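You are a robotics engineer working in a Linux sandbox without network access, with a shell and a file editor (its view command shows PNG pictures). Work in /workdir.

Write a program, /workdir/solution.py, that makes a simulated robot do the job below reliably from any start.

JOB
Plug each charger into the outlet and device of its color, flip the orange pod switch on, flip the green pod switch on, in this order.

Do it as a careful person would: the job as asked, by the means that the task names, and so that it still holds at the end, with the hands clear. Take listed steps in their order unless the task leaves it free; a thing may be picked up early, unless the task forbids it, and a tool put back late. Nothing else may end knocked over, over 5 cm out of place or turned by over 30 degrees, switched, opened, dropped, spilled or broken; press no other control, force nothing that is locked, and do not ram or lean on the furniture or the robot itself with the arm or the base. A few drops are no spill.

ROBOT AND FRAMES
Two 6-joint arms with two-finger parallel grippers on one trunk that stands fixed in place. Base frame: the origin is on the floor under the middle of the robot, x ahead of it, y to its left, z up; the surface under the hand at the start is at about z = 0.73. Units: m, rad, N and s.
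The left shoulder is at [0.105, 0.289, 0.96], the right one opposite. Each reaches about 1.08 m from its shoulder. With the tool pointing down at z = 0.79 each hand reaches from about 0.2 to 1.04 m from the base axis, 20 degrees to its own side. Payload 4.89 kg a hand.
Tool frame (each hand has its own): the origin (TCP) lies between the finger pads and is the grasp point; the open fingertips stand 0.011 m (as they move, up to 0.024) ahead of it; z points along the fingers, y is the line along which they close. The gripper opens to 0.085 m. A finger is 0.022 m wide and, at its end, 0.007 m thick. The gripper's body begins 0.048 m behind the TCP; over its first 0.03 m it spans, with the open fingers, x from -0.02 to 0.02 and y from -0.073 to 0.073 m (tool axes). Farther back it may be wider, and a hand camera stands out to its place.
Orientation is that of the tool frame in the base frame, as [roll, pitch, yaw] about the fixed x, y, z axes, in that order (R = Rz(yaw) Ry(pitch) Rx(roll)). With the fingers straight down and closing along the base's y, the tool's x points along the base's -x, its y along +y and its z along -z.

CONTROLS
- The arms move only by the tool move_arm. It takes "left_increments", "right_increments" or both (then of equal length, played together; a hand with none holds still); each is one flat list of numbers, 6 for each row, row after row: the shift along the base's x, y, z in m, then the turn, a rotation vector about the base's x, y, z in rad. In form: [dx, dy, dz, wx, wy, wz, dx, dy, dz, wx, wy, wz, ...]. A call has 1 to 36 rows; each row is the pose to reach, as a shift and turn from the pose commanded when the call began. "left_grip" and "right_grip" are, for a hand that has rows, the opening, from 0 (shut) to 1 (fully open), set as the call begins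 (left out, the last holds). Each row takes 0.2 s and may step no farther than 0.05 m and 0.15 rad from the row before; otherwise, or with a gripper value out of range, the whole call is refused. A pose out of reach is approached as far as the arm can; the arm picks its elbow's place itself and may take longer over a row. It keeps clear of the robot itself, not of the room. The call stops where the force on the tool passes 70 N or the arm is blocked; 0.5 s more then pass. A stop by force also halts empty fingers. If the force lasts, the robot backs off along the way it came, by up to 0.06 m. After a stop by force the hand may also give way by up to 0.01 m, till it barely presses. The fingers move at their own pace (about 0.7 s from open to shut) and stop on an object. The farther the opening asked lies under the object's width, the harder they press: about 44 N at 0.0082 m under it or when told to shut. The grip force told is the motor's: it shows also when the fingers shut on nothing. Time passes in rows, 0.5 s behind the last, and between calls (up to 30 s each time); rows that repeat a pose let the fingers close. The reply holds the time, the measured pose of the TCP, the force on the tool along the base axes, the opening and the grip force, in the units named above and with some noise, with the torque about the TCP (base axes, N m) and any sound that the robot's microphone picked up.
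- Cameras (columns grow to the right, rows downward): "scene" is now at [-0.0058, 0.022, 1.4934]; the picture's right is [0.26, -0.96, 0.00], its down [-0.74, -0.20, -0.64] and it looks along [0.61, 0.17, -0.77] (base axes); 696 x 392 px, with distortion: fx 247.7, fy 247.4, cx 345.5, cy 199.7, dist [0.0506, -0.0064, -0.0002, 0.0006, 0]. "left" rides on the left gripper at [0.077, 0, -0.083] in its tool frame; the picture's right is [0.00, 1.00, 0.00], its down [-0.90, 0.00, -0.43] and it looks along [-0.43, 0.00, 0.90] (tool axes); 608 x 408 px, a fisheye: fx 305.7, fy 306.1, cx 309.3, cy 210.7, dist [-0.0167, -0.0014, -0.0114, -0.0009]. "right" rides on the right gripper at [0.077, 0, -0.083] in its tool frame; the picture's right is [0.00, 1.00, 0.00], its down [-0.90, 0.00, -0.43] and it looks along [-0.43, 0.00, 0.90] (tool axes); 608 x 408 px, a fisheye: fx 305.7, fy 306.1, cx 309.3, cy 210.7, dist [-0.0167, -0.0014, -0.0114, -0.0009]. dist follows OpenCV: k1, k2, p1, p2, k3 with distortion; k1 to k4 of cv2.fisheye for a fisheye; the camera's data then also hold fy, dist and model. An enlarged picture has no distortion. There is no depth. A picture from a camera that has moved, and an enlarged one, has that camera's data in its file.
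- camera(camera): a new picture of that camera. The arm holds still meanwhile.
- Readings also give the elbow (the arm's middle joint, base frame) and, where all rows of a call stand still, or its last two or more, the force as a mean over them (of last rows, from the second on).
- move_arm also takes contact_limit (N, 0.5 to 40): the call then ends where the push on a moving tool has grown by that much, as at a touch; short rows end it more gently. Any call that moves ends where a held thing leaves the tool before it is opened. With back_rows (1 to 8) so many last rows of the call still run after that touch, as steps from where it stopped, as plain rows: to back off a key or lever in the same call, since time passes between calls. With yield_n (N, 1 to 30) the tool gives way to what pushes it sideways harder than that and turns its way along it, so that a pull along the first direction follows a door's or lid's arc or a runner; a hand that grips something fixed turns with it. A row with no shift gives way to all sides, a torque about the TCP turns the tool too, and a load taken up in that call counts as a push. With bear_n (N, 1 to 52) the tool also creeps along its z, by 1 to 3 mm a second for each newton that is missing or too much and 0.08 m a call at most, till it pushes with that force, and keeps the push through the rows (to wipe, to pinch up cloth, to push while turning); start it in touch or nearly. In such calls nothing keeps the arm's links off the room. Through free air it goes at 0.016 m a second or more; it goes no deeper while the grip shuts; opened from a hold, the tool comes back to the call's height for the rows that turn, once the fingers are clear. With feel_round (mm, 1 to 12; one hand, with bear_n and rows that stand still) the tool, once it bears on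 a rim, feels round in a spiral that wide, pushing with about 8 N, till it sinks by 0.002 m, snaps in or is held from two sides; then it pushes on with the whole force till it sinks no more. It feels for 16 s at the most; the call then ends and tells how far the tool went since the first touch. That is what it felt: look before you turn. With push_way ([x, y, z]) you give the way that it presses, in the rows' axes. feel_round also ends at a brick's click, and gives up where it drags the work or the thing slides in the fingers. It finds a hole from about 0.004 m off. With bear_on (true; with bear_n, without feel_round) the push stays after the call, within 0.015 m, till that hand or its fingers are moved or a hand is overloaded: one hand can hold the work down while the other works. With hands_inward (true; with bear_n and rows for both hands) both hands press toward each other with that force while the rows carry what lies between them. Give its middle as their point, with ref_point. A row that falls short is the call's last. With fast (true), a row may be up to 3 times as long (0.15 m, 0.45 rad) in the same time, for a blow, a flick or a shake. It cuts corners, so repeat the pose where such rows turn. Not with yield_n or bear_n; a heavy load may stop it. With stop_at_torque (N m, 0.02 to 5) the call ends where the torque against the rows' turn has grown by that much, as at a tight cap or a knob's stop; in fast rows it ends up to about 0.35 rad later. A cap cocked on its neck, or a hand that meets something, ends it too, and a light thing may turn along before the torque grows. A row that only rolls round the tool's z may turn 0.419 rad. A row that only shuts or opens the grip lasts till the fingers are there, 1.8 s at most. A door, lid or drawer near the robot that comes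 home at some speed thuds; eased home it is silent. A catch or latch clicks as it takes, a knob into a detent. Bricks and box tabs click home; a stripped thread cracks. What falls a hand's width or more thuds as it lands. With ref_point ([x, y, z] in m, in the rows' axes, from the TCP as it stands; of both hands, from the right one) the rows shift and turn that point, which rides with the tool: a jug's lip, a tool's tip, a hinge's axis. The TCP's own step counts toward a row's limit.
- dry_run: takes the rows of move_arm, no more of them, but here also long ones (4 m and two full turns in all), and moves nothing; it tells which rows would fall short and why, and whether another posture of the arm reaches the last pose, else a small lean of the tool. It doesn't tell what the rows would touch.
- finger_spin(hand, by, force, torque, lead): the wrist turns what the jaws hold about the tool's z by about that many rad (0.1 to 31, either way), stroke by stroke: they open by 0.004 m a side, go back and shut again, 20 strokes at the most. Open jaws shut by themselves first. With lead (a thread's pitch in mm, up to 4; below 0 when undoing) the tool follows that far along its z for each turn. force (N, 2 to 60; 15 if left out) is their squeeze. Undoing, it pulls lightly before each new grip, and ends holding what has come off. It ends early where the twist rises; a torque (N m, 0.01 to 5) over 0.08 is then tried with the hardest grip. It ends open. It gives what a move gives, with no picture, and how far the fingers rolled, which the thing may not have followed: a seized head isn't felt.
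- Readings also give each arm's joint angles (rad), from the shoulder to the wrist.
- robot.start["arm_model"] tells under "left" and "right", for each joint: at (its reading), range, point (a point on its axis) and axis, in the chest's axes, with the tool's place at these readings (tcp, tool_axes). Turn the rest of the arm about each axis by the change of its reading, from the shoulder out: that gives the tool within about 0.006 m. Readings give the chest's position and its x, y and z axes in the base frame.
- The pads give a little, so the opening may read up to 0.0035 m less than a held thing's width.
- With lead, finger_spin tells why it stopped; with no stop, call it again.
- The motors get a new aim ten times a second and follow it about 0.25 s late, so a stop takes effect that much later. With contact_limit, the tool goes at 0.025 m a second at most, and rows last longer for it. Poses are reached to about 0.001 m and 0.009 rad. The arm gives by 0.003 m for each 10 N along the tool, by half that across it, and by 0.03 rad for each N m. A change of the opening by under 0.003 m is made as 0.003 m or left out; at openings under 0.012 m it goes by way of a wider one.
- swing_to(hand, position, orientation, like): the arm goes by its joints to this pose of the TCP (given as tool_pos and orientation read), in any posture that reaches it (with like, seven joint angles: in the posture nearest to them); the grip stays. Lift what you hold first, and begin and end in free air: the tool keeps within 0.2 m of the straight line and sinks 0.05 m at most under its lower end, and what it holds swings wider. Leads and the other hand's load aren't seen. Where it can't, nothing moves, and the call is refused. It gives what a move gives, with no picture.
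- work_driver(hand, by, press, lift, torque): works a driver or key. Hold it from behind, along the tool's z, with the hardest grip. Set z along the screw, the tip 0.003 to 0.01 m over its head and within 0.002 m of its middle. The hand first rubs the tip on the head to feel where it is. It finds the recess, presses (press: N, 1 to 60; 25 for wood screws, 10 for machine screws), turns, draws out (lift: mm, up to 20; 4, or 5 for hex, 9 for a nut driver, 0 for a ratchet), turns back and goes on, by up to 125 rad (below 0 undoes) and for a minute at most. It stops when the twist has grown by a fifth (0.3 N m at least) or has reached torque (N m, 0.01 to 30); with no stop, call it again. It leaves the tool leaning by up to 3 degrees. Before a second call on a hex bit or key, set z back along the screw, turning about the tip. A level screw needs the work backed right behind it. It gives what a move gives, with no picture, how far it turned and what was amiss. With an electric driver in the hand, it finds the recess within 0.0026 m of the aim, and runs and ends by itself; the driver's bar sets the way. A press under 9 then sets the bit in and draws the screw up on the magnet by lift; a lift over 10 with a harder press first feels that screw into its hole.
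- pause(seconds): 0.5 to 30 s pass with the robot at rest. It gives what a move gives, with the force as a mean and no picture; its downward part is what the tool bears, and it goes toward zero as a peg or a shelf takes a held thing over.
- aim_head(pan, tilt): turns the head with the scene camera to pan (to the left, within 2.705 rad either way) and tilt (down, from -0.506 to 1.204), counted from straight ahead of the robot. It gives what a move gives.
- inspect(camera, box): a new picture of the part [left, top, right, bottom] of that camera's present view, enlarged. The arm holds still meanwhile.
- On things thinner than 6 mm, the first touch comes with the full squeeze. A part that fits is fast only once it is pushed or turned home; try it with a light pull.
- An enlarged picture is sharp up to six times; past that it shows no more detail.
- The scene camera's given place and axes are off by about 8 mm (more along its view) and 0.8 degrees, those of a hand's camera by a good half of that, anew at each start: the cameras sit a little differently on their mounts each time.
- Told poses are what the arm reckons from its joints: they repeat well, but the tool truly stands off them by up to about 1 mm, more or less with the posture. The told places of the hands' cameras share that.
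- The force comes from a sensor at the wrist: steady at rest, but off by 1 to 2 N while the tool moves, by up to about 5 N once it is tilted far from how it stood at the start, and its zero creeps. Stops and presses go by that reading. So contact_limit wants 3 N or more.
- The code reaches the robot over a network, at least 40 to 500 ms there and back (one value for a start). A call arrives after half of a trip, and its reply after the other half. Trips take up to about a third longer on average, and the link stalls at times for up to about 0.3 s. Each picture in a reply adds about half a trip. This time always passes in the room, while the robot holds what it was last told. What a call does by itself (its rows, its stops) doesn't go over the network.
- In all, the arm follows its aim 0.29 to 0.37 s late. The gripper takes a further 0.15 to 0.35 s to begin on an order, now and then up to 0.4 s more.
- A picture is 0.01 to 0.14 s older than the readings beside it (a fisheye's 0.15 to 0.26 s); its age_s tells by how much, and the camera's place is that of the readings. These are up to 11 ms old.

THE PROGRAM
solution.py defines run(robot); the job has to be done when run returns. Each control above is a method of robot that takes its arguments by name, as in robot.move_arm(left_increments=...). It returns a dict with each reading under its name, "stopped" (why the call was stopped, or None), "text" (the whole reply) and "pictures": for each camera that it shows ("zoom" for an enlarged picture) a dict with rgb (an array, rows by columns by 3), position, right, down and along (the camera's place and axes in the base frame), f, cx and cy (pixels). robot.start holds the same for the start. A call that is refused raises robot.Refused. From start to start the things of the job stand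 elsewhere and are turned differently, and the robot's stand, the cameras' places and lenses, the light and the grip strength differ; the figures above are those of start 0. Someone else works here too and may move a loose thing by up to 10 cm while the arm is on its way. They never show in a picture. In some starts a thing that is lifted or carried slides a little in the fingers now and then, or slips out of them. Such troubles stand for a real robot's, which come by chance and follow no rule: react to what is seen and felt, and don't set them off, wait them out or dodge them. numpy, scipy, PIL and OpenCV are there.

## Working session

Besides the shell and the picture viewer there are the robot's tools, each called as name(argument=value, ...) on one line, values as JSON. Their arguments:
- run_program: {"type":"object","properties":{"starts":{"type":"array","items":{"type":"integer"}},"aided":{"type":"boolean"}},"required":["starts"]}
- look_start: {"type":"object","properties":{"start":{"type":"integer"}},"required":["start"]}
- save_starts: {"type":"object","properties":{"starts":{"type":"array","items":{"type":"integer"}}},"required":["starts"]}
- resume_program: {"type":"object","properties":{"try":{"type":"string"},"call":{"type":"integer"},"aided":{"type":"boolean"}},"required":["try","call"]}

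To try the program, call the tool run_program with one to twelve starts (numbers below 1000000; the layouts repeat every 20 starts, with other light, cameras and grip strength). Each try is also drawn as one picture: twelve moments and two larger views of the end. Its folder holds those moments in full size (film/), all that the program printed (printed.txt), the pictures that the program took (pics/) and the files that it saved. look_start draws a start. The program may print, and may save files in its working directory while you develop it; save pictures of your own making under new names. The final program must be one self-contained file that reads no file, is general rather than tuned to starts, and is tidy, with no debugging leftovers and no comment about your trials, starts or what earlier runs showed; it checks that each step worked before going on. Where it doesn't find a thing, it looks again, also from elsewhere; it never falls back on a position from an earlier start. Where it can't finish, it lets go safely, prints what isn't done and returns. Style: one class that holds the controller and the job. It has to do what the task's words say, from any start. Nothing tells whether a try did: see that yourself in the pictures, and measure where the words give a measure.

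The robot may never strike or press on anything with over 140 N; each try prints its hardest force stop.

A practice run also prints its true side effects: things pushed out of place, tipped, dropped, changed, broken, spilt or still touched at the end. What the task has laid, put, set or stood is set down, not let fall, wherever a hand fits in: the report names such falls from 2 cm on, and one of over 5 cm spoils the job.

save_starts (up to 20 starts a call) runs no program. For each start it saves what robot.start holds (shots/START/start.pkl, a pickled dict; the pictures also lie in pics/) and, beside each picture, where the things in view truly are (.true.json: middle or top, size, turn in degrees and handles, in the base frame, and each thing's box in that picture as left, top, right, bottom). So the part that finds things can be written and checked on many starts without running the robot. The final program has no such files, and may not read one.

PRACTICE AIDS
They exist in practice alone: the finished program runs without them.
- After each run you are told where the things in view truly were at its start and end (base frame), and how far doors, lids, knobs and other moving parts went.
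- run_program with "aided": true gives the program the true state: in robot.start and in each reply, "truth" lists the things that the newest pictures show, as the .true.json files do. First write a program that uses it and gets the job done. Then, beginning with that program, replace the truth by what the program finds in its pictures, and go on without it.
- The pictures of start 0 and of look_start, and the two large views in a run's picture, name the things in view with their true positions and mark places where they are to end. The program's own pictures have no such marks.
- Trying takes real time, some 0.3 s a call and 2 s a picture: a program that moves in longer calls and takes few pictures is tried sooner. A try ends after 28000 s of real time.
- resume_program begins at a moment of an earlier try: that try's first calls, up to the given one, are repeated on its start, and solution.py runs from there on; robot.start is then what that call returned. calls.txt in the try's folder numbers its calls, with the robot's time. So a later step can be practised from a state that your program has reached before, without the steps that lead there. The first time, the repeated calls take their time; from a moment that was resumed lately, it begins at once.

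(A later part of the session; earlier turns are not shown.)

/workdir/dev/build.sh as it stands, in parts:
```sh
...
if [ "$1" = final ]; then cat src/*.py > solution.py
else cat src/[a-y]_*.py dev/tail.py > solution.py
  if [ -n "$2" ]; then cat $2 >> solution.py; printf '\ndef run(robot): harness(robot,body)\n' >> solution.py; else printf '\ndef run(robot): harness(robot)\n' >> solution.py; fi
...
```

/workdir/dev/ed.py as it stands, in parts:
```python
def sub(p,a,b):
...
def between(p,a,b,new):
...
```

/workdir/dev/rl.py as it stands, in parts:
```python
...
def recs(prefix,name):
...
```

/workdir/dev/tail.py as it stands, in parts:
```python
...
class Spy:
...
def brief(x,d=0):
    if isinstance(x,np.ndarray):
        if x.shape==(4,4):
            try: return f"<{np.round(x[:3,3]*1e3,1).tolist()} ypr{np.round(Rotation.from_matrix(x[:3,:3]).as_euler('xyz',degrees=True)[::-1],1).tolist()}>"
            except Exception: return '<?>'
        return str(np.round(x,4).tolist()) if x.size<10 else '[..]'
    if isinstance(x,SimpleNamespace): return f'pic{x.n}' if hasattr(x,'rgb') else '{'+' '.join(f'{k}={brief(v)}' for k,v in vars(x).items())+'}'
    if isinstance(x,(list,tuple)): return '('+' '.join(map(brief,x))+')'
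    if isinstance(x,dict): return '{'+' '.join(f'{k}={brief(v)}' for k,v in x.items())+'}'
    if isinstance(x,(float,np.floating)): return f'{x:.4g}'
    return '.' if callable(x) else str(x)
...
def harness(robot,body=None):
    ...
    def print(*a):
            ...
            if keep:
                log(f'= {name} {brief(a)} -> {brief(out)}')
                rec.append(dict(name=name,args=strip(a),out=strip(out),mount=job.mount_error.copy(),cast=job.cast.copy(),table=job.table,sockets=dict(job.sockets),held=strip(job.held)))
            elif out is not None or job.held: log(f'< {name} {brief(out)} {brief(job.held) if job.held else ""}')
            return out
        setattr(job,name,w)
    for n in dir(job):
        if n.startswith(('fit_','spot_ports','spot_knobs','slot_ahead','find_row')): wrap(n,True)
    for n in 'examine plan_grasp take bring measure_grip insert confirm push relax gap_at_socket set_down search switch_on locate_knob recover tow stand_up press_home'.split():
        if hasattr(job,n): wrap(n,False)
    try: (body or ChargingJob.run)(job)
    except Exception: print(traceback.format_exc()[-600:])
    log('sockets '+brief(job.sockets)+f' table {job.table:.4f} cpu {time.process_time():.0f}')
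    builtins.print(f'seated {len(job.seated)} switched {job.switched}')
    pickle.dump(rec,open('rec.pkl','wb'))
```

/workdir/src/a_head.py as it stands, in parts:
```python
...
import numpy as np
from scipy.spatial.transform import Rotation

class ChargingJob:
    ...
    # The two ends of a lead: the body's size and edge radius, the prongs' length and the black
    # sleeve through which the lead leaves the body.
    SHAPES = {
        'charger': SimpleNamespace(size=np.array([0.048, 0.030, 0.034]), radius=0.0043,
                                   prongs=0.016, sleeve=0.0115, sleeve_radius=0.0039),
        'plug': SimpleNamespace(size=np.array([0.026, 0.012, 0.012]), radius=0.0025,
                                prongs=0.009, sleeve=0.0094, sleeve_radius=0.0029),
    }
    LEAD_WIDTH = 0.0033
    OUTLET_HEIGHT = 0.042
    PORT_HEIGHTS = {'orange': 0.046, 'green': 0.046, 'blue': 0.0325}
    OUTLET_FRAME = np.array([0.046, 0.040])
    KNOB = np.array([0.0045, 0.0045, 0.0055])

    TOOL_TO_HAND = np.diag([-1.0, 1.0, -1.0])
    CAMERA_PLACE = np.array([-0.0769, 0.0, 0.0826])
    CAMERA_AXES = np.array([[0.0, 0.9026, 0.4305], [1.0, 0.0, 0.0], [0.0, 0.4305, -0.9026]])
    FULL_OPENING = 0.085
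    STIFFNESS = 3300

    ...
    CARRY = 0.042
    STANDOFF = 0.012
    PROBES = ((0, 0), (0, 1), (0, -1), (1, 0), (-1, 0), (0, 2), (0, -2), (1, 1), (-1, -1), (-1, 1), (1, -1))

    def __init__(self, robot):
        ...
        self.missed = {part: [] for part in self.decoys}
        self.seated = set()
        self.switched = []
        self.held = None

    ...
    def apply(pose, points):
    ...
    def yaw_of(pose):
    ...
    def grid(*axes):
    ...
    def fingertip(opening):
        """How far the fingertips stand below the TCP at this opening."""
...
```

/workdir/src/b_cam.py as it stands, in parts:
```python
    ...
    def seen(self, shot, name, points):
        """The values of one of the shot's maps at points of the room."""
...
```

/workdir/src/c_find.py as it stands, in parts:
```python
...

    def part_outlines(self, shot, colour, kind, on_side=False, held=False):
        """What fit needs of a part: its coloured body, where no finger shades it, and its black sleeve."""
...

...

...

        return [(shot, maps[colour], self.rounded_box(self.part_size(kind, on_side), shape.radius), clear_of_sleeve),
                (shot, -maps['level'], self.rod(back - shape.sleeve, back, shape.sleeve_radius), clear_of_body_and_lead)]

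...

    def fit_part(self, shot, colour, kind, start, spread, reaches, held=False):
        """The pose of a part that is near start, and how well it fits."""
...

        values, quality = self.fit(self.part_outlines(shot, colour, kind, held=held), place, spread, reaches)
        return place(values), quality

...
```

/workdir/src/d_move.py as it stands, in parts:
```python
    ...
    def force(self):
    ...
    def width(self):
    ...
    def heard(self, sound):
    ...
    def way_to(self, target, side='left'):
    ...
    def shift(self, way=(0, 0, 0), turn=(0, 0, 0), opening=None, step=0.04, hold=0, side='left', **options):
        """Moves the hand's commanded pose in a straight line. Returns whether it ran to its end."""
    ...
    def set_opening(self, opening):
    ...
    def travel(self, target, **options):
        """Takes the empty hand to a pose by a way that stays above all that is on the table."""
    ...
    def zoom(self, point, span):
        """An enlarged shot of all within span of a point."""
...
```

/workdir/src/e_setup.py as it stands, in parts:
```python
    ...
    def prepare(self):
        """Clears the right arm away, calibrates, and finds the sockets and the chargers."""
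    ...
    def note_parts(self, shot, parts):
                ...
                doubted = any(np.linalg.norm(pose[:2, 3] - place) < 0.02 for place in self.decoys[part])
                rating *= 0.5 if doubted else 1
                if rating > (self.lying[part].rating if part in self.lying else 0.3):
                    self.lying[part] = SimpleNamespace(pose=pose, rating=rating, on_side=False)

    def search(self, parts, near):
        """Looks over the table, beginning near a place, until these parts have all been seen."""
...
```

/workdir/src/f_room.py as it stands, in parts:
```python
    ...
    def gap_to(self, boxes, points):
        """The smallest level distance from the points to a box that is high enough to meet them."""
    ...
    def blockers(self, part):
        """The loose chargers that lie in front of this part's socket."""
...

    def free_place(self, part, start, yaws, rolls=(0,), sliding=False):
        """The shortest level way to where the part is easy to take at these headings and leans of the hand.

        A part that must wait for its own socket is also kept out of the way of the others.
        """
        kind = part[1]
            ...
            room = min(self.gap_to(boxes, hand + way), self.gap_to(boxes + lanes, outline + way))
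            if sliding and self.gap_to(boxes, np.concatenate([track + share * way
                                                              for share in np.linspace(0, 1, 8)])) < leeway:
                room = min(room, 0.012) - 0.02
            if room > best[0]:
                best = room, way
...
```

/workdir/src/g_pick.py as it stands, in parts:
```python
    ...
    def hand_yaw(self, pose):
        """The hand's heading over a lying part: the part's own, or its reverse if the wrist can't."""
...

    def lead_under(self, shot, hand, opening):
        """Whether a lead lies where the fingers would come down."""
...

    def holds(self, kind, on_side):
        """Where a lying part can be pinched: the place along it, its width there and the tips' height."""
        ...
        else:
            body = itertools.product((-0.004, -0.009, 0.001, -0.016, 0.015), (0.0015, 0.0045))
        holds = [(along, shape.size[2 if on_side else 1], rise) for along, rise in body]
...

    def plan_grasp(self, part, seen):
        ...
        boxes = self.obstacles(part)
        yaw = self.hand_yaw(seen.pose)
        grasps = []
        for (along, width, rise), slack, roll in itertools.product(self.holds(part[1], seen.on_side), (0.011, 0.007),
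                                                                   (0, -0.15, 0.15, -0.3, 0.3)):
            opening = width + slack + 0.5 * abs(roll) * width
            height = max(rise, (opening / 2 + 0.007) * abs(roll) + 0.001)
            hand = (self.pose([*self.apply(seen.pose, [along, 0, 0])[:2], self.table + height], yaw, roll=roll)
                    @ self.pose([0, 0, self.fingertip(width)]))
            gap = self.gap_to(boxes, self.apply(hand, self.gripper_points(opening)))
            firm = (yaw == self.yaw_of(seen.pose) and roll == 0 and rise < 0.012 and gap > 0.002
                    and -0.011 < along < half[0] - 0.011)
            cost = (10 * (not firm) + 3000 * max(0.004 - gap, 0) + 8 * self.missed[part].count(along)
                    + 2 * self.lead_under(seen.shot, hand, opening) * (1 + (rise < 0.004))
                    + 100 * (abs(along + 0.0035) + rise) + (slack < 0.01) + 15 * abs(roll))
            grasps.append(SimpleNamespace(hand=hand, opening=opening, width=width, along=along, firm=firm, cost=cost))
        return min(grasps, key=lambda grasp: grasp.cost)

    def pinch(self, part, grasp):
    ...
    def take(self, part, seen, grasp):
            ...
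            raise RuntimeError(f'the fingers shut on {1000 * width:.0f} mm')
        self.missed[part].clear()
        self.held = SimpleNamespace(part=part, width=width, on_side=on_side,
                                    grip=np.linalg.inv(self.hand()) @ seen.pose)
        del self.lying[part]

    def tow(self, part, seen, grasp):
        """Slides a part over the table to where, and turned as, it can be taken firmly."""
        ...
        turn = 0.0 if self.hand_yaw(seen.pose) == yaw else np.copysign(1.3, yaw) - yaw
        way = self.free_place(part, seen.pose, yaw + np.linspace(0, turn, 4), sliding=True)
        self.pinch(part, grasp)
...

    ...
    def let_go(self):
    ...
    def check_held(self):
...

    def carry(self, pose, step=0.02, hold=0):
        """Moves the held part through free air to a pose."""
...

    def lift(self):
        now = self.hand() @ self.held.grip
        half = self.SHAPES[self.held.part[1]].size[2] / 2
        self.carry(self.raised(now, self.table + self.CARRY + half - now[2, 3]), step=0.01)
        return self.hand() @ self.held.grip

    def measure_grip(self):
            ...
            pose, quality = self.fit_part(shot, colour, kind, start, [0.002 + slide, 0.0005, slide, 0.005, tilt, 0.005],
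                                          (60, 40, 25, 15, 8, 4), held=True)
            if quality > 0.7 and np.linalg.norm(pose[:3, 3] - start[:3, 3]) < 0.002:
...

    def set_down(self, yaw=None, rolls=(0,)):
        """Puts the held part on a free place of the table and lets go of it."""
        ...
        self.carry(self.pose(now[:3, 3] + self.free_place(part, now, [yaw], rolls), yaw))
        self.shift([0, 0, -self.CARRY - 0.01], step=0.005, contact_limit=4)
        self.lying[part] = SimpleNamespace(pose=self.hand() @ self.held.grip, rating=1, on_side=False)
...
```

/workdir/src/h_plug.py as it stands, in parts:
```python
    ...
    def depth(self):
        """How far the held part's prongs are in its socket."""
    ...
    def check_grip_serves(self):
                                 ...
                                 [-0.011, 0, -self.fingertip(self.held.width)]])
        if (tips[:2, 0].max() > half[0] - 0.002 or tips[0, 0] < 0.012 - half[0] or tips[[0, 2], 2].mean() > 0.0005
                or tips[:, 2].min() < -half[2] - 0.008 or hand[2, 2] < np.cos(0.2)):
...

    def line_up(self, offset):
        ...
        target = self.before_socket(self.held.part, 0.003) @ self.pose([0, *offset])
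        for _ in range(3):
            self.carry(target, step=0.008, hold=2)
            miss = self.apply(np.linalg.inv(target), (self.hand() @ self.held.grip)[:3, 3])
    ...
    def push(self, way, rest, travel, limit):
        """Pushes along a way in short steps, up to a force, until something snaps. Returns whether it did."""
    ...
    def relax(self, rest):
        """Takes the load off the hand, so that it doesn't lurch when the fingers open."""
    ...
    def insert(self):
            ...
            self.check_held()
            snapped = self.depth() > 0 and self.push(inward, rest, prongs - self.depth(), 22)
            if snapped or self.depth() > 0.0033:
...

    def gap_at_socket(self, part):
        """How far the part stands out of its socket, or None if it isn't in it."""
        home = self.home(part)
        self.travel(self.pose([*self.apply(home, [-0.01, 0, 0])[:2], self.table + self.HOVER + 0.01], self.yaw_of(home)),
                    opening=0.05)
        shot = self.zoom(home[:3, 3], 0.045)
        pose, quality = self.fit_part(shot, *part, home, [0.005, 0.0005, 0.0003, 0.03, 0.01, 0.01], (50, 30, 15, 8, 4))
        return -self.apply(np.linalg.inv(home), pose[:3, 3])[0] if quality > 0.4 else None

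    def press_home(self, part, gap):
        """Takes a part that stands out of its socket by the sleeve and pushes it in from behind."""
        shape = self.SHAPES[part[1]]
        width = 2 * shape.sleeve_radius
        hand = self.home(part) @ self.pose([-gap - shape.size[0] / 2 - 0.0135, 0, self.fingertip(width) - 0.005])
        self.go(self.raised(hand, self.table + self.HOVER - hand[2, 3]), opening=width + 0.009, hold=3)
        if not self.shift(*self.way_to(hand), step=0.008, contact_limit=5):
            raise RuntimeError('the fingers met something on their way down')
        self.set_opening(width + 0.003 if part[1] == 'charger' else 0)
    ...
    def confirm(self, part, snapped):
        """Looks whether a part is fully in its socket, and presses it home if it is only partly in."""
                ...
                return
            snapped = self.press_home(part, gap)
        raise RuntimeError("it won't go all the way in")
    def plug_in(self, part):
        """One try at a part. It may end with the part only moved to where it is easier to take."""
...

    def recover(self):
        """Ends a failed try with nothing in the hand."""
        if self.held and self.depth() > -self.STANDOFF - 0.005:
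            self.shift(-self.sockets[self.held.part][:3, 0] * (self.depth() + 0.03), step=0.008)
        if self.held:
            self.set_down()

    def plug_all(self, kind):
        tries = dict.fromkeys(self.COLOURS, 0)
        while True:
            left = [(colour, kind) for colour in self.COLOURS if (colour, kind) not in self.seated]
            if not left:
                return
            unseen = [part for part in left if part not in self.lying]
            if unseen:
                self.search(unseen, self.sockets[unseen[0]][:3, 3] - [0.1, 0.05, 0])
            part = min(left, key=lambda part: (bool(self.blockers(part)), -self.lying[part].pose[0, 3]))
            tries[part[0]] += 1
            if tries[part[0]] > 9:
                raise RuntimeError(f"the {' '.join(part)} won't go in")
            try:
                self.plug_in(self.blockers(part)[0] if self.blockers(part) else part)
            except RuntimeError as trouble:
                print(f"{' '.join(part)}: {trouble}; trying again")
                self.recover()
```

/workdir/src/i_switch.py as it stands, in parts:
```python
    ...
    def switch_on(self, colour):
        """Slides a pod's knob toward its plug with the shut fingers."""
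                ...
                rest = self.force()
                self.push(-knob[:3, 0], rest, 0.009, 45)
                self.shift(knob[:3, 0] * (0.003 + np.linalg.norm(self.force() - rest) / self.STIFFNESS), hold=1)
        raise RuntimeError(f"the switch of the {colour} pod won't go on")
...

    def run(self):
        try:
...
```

View /workdir/v/a.png

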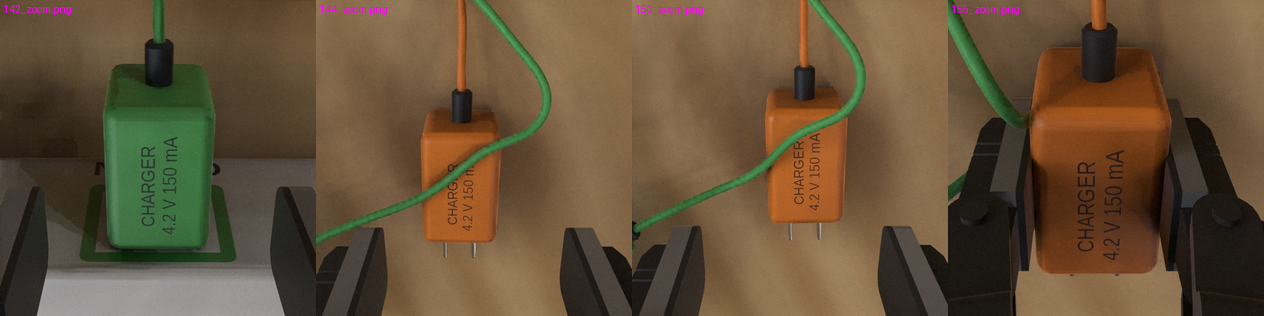

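```bash
cd /workdir/dev; python3 - <<'E'
from ed import *
p='src/a_head.py'
sub(p,"from scipy.spatial.transform","from scipy.spatial.distance import cdist\nfrom scipy.spatial.transform")
sub(p,"    LEAD_WIDTH = 0.0033\n","    LEAD_WIDTH = 0.0033\n    LEAD_REACH = 0.62\n")
sub(p,"        self.seated = set()\n","        self.tries = dict.fromkeys(self.decoys, 0)\n        self.tangled = set()\n        self.seated = set()\n")
p='src/c_find.py'
between(p,"    def part_outlines","        return [(shot, maps[colour]",'''    def part_outlines(self, shot, colour, kind, on_side=False, hidden=None):
        """What fit needs of a part: its coloured body and its black sleeve.

        hidden names what can't be trusted: the 'flanks' between the fingers or the 'front' in a socket.
        """
        shape = self.SHAPES[kind]
        back = -shape.size[0] / 2
        maps = self.maps(shot)

        def clear_of_sleeve(points, normals):
            clear = (points[:, 0] > 0) | (abs(points[:, 1]) > 1.5 * shape.sleeve_radius)
            if hidden == 'flanks':
                clear &= (abs(normals[:, 0]) < 0.4) | (points[:, 0] < -0.018)
            return clear & (points[:, 0] < 0) if hidden == 'front' else clear

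        def clear_of_body_and_lead(points, _):
            return (points[:, 0] < back - 0.6 * shape.sleeve) & (abs(points[:, 1]) > 0.7 * shape.sleeve_radius)

''')
sub(p,"reaches, held=False):","reaches, hidden):"); sub(p,"kind, held=held)","kind, hidden=hidden)")
p='src/e_setup.py'
sub(p,"""                rating *= 0.5 if doubted else 1
""","""                rating *= 0.5 if doubted else 1
                if (part[0], 'charger') in self.seated:
                    rating *= np.linalg.norm(pose[:2, 3] - self.home((part[0], 'charger'))[:2, 3]) < self.LEAD_REACH
""")
p='src/f_room.py'
sub(p,"rolls=(0,), sliding=False):","rolls=(0,), tow=None):")
sub(p,"""        A part that must wait for its own socket is also kept out of the way of the others.
""","""        A part that must wait for its own socket is also kept out of the way of the others. With tow, the
        grasp by which it will be slid there, the way must be open and lead out from under other leads.
""")
sub(p,"""            if sliding and self.gap_to(boxes, np.concatenate([track + share * way
                                                              for share in np.linspace(0, 1, 8)])) < leeway:
                room = min(room, 0.012) - 0.02
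""","""            steps = np.outer(np.linspace(0, 1, 8), way)
            if tow and len(tow.leads):
                passing = cdist((tow.hand[:3, 3] + steps)[:, :2], tow.leads[:, :2]).min(1)
                room = min(room, cdist((outline + way)[:, :2], tow.leads[:, :2]).min() - 0.004)
                room = min(room, 0.005) if passing.min() < min(passing[0] - 0.002, 0.015) else room
            if tow and self.gap_to(boxes, (track + steps[:, None]).reshape(-1, 3)) < leeway:
                room = min(room, 0.012) - 0.02
""")
p='src/g_pick.py'
between(p,"    def lead_under","    def holds",'''    def other_leads(self, part, seen):
        """Points near a part where a lead of another colour may run, in layers from the table to its top."""
        offsets = np.arange(-0.07, 0.07, 0.002)
        heights = self.table + 0.002 + np.linspace(0, self.SHAPES[part[1]].size[2], 4)
        places = self.grid(seen.pose[0, 3] + offsets, seen.pose[1, 3] + offsets, heights).reshape(-1, 3)
        shown = np.max([self.seen(seen.shot, colour, places) for colour in self.COLOURS if colour != part[0]], 0)
        return places[shown > 0.6]

    def layers_met(self, leads, hand, width, opening):
        """In how many of the layers of these points the fingers would meet a lead."""
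        x, y, z = self.apply(np.linalg.inv(hand), leads).T
        met = (abs(x) < 0.013) & (width / 2 < abs(y)) & (abs(y) < opening / 2 + 0.008) & (z > -self.fingertip(width) - 0.002)
        return int(np.sum(np.unique(leads[met, 2], return_counts=True)[1] > 1))

''')
sub(p,"(-0.004, -0.009, 0.001, -0.016, 0.015)","(-0.004, -0.009, -0.001, -0.016, 0.015)")
sub(p,"""        yaw = self.hand_yaw(seen.pose)
        grasps = []
""","""        yaw = self.hand_yaw(seen.pose)
        leads = self.other_leads(part, seen)
        local = self.apply(np.linalg.inv(seen.pose), leads)
        draped = np.sum((abs(local[:, :2]) < 0.8 * half[:2]).all(1) & (local[:, 2] > half[2])) > 3
        caught = (draped or part in self.tangled) and self.tries[part] % 4 != 3
        grasps = []
""")
between(p,"            firm = (yaw ==","        return min(grasps",'''            firm = (yaw == self.yaw_of(seen.pose) and roll == 0 and rise < 0.012 and gap > 0.002
                    and -0.011 < along < half[0] - 0.0135 and not caught)
            cost = (10 * (not firm) + 3000 * max(0.004 - gap, 0) + 8 * self.missed[part].count(along)
                    + (6 if caught else 1.5) * self.layers_met(leads, hand, width, opening)
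                    + 100 * (abs(along + 0.0035) + rise) + (slack < 0.01) + 15 * abs(roll))
            grasps.append(SimpleNamespace(hand=hand, opening=opening, width=width, along=along, firm=firm,
                                          cost=cost, leads=leads if caught else []))
''')
sub(p,"""on_side=on_side,
                                    grip=""","""on_side=on_side, trail=[], rest=self.force(),
                                    grip=""")
sub(p,"sliding=True)","tow=grasp)")
sub(p,"        self.missed[part].clear()\n        seen.pose =","        self.missed[part].clear()\n        self.tangled.discard(part)\n        seen.pose =")
between(p,"    def carry","    def lift",'''    def carry(self, pose, hold=0):
        """Moves the held part to a pose, and stops if it or its lead is held back."""
        self.held.trail.append(self.hand())
        for _ in range(3):
            way, turn = self.way_to(pose @ np.linalg.inv(self.held.grip))
            went = self.shift(way, turn, step=0.02, hold=hold, contact_limit=5)
            self.check_held()
            if not went:
                self.tangled.add(self.held.part)
                raise RuntimeError('it was held back on the way')
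            if np.linalg.norm(self.way_to(pose @ np.linalg.inv(self.held.grip))[0]) < 0.003:
                return
        raise RuntimeError('a pose is out of reach')

''')
sub(p,"- now[2, 3]), step=0.01)","- now[2, 3]))")
sub(p,"(60, 40, 25, 15, 8, 4), held=True)","(60, 40, 25, 15, 8, 4), 'flanks')")
between(p,"        self.shift([0, 0, -self.CARRY",None,'''        self.lower()

    def take_back(self):
        """Carries the held part back the way that it came and lets go of it there."""
        trail = [self.hand()]
        for hand in self.held.trail[:0:-1]:
            if np.linalg.norm(hand[:3, 3] - trail[-1][:3, 3]) > 0.005:
                trail.append(hand)
        for hand in trail[1:]:
            self.shift(*self.way_to(hand), step=0.02, contact_limit=10)
            self.check_held()
        self.lower()

    def lower(self):
        """Lowers the held part until the table bears it, and lets go of it."""
        self.shift([0, 0, self.table + self.fingertip(self.held.width) - self.hand()[2, 3]], step=0.005, contact_limit=4)
        self.relax(self.held.rest)
        self.lying[self.held.part] = SimpleNamespace(pose=self.hand() @ self.held.grip, rating=1, on_side=False)
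        self.let_go()
''')
p='src/h_plug.py'
sub(p,"self.carry(target, step=0.008, hold=2)","self.carry(target, hold=2)")
sub(p,"half[0] - 0.002 or","half[0] - 0.001 or")
sub(p,"snapped = self.depth() > 0 and self.push(inward, rest, prongs - self.depth(), 22)","snapped = self.heard('snap') or (self.depth() > 0 and self.push(inward, rest, prongs - self.depth(), 22))")
between(p,"    def gap_at_socket","    def press_home",'''    def gap_at_socket(self, part):
        """How far the part stands out of its socket, or None if it isn't in it."""
        home = self.home(part)
        prongs = self.SHAPES[part[1]].prongs
        for back, rise in ((0.01, 0.01), (0.03, 0.03)):
            self.travel(self.pose([*self.apply(home, [-back, 0, 0])[:2], self.table + self.HOVER + rise],
                                  self.yaw_of(home)), opening=0.05)
            shot = self.zoom(home[:3, 3], 0.05)
            for out in (0, prongs / 3, 2 * prongs / 3):
                pose, quality = self.fit_part(shot, *part, home @ self.pose([-out, 0, 0]),
                                              [0.004, 0.001, 0.0003, 0.03, 0.01, 0.01], (30, 15, 8, 4), 'front')
                gap = -self.apply(np.linalg.inv(home), pose[:3, 3])[0]
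                if quality > 0.7 and -0.002 < gap < prongs:
                    return gap
        return None

''')
between(p,"        for _ in range(3):\n            gap = self.gap_at","            snapped = self.press_home",'''        for pressed in range(3):
            gap = self.gap_at_socket(part)
            if gap is None:
                raise RuntimeError("it isn't in its socket")
            if gap < 0.0023 and (snapped or pressed):
                self.seated.add(part)
                return
''')
between(p,"    def recover",None,'''    def recover(self):
        """Ends a failed try with nothing in the hand."""
        if not self.held:
            return
        part = self.held.part
        try:
            if part not in self.tangled:
                if self.depth() > -0.025:
                    self.shift(-self.sockets[part][:3, 0] * (self.depth() + 0.03), step=0.008)
                self.set_down()
        except RuntimeError as trouble:
            print(f"{' '.join(part)}: {trouble}")
        if self.held:
            self.take_back()
            self.lying = {other: seen for other, seen in self.lying.items() if other == part}

    def plug_all(self, kind):
        """Plugs in all parts of one kind, those nearest to their sockets first."""
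        while left := [(colour, kind) for colour in self.COLOURS if (colour, kind) not in self.seated]:
            unseen = [part for part in left if part not in self.lying]
            if unseen:
                self.search(unseen, self.sockets[unseen[0]][:3, 3] - [0.1, 0.05, 0])
            part = min(left, key=lambda part: (bool(self.blockers(part)), -self.lying[part].pose[0, 3]))
            part = (self.blockers(part) or [part])[0]
            self.tries[part] += 1
            if self.tries[part] > self.MOST_TRIES:
                raise RuntimeError(f"the {' '.join(part)} won't go in")
            try:
                self.plug_in(part)
            except RuntimeError as trouble:
                print(f"{' '.join(part)}: {trouble}; trying again")
                self.recover()

    def connect(self):
        """Plugs in both ends of each lead, until a last look finds all six still in."""
        while len(self.seated) < len(self.sockets):
            self.plug_all('charger')
            self.plug_all('plug')
            for part in self.sockets:
                try:
                    self.confirm(part, True)
                except RuntimeError as trouble:
                    print(f"{' '.join(part)}: {trouble} any more")
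''')
sub('src/a_head.py',"    STANDOFF = 0.012\n","    STANDOFF = 0.012\n    MOST_TRIES = 12\n")
p='src/i_switch.py'
sub(p,"""                self.push(-knob[:3, 0], rest, 0.009, 45)
""","""                if self.push(-knob[:3, 0], rest, 0.009, 45):
                    self.push(-knob[:3, 0], rest, 0.003, 9)
""")
between(p,"    def run(self)",None,'''    def withdraw(self):
        """Lets go of what is in the hand and takes the hand clear."""
        try:
            self.recover()
        except RuntimeError as trouble:
            print(trouble)
        if self.held or 0.001 < self.width() < 0.036:
            self.set_opening(self.width() + 0.009)
        self.shift([0, 0, max(self.table + 0.25 - self.hand()[2, 3], 0)], step=0.02)

    def run(self):
        try:
            self.prepare()
            self.connect()
            for colour in self.SWITCHES:
                self.switch_on(colour)
        except (RuntimeError, self.robot.Refused) as trouble:
            print(f'stopping: {trouble}')
        self.withdraw()
        undone = [f"plugging in the {' '.join(part)}" for part in self.tries if part not in self.seated]
        undone += [f'switching on the {colour} pod' for colour in self.SWITCHES if colour not in self.switched]
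        print('not done: ' + ', '.join(undone) if undone else 'all steps are done')
''')
sub('dev/tail.py',"tow stand_up","tow stand_up take_back")
sub('dev/tail.py',"for k,v in vars(x).items())+'}'\n    if isinstance(x,(list","for k,v in vars(x).items() if k not in ('trail','rest'))+'}'\n    if isinstance(x,(list")
E
cat > t4.py <<'E'
from rl import *
R=[]
for d,j,a,o in recs('015','fit_part'):
    s,c,k,start=a[:4]
    if a[4][2]!=0.0003: continue
    out=[]
    for off in (0,1/3,2/3):
        p,q=j.fit_part(s,c,k,start@j.pose([-off*CJ.SHAPES[k].prongs,0,0]),[0.004,0.001,0.0003,0.03,0.01,0.01],(30,15,8,4),'front')
        out.append((-(np.linalg.inv(start)@p)[0,3]*1e3,q))
    R.append(k[0]+'%.1f/%.2f'%out[0]+'|%.1f/%.1f'%out[2])
print(' '.join(R))
E
python3 t4.py
```

```text
c0.2/1.00|8.0/0.3 c-0.2/0.99|10.5/0.3 c0.2/0.99|10.0/0.3 p1.2/1.00|5.2/0.5 p-0.1/0.95|8.2/0.4 p0.4/0.93|5.4/0.4 c-0.1/1.00|9.4/0.3 c1.1/0.71|10.3/0.2 c0.1/0.87|9.1/0.3 p0.1/0.86|7.1/0.4 p0.0/0.83|6.6/0.3 p-0.4/0.88|5.3/0.5 c-0.5/0.90|10.7/0.2 c0.2/0.82|9.0/0.2 c-0.2/1.00|8.6/0.3 p-0.7/0.95|5.9/0.4 p0.7/1.00|8.0/0.4 p0.1/0.95|5.2/0.4 c0.4/0.92|9.8/0.3 c-0.2/0.99|9.1/0.3 c0.1/1.00|9.8/0.3 p0.7/0.84|7.1/0.3 p-0.2/0.95|6.8/0.4 p1.0/0.98|5.3/0.6 c-0.0/1.00|9.6/0.3 c0.2/0.99|7.8/0.3 c0.0/0.91|9.2/0.4 p1.0/0.93|5.5/0.4 p0.6/0.95|5.0/0.4 p1.0/0.91|6.0/0.5 c0.4/1.00|8.7/0.3 c-0.1/0.99|10.7/0.3 c-0.1/0.91|10.0/0.3 p-0.1/0.84|6.2/0.4 p1.3/0.98|5.4/0.5 p1.2/0.96|5.4/0.4 c0.1/1.00|9.4/0.3 c0.0/1.00|9.3/0.3 c-0.4/0.93|9.5/0.2 p0.5/0.98|5.6/0.5 p0.7/0.98|5.6/0.5 p-0.2/1.00|5.1/0.5 c-0.4/1.00|7.8/0.4 c-0.4/1.00|9.6/0.3 c0.1/0.97|9.3/0.3 p0.6/0.95|5.0/0.5 p0.0/0.95|5.6/0.4 p0.7/0.98|5.5/0.5
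```

```bash
cd /workdir; ls; wc -l src/*; cat dev/build.sh; cat dev/tail.py
```

```text
dev
pics
runs
shots
solution.py
src
start0
v
  110 src/a_head.py
  167 src/b_cam.py
  239 src/c_find.py
   89 src/d_move.py
  127 src/e_setup.py
  108 src/f_room.py
  228 src/g_pick.py
  196 src/h_plug.py
   57 src/i_switch.py
    2 src/z_run.py
 1323 total
#!/bin/bash
# build.sh final | dev [body file]
cd /workdir
if [ "$1" = final ]; then cat src/*.py > solution.py
else cat src/[a-y]_*.py dev/tail.py > solution.py
  if [ -n "$2" ]; then cat $2 >> solution.py; printf '\ndef run(robot): harness(robot,body)\n' >> solution.py; else printf '\ndef run(robot): harness(robot)\n' >> solution.py; fi
fi
python3 -c "import ast;ast.parse(open('solution.py').read())"; wc -l solution.py
# ---- development harness (not part of the final program)
import pickle, time, traceback, copy
class Spy:
    def __init__(s,r,log): s.r=r; s.log=log; s.start=r.start; s.Refused=r.Refused; s.n=0; s.pics=0
    def __getattr__(s,name):
        def call(**k):
            out=getattr(s.r,name)(**k); s.n+=1
            for p in out.get('pictures',{}).values(): p['n']=s.pics; s.pics+=1
            if name=='move_arm':
                inc=k.get('left_increments') or k.get('right_increments'); o={a:b for a,b in k.items() if 'increments' not in a}
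                extra=[l for l in out['text'].split('\n') if not l.startswith(('left','right','chest','head','t:'))]
                s.log(f"  #{s.n} t{out['t']:.0f} d{np.round(np.array(inc[-6:])*1e3,1).tolist()} {o or ''} p{out['left_tool_pos']} o{out['left_orientation']} F{out['left_ft_force']} w{out['left_gripper_width']} {out['stopped'] or ''} {extra or ''}")
            else:
                T=out.get('truth') or []; T=T if isinstance(T,list) else [t for v in T.values() for t in v]
                s.log(f"  #{s.n} {name} pic{s.pics-1} "+' '.join(f"[{t['name'].replace(' charger plug','P').replace(' charger','C')} {np.round(np.array(t['centre'])*1e3).astype(int).tolist()} y{t.get('yaw')} t{t.get('tilt')}]" for t in T if isinstance(t,dict) and t['name'].endswith(('charger','plug'))))
            return out
        return call
def brief(x,d=0):
    if isinstance(x,np.ndarray):
        if x.shape==(4,4):
            try: return f"<{np.round(x[:3,3]*1e3,1).tolist()} ypr{np.round(Rotation.from_matrix(x[:3,:3]).as_euler('xyz',degrees=True)[::-1],1).tolist()}>"
            except Exception: return '<?>'
        return str(np.round(x,4).tolist()) if x.size<10 else '[..]'
    if isinstance(x,SimpleNamespace): return f'pic{x.n}' if hasattr(x,'rgb') else '{'+' '.join(f'{k}={brief(v)}' for k,v in vars(x).items() if k not in ('trail','rest'))+'}'
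    if isinstance(x,(list,tuple)): return '('+' '.join(map(brief,x))+')'
    if isinstance(x,dict): return '{'+' '.join(f'{k}={brief(v)}' for k,v in x.items())+'}'
    if isinstance(x,(float,np.floating)): return f'{x:.4g}'
    return '.' if callable(x) else str(x)
def strip(x):
    if isinstance(x,SimpleNamespace): return ('pic',x.n) if hasattr(x,'rgb') else SimpleNamespace(**{k:strip(v) for k,v in vars(x).items()})
    if isinstance(x,(list,tuple)): return type(x)(map(strip,x))
    return None if callable(x) else copy.deepcopy(x)
def harness(robot,body=None):
    f=open('log.txt','w'); rec=[]
    def log(t): f.write(t+'\n'); f.flush()
    global print
    import builtins
    def print(*a):
        t=' '.join(map(str,a)); log('PRINT '+t)
        if 'is plugged in' not in t and 'is switched on' not in t and 'are done' not in t: builtins.print(t)
    job=ChargingJob(Spy(robot,log))
    so=job.shot_of
    def shot_of(p): s=so(p); s.n=p.get('n',-1); return s
    job.shot_of=shot_of
    def wrap(name,keep):
        fn=getattr(job,name)
        def w(*a,**k):
            if not keep: log(f'> {name} {brief(a)}')
            out=fn(*a,**k)
            if keep:
                log(f'= {name} {brief(a)} -> {brief(out)}')
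                rec.append(dict(name=name,args=strip(a),out=strip(out),mount=job.mount_error.copy(),cast=job.cast.copy(),table=job.table,sockets=dict(job.sockets),held=strip(job.held)))
            elif out is not None or job.held: log(f'< {name} {brief(out)} {brief(job.held) if job.held else ""}')
            return out
        setattr(job,name,w)
    for n in dir(job):
        if n.startswith(('fit_','spot_ports','spot_knobs','slot_ahead','find_row')): wrap(n,True)
    for n in 'examine plan_grasp take bring measure_grip insert confirm push relax gap_at_socket set_down search switch_on locate_knob recover tow stand_up take_back press_home'.split():
        if hasattr(job,n): wrap(n,False)
    try: (body or ChargingJob.run)(job)
    except Exception: print(traceback.format_exc()[-600:])
    log('sockets '+brief(job.sockets)+f' table {job.table:.4f} cpu {time.process_time():.0f}')
    builtins.print(f'seated {len(job.seated)} switched {job.switched}')
    pickle.dump(rec,open('rec.pkl','wb'))
```

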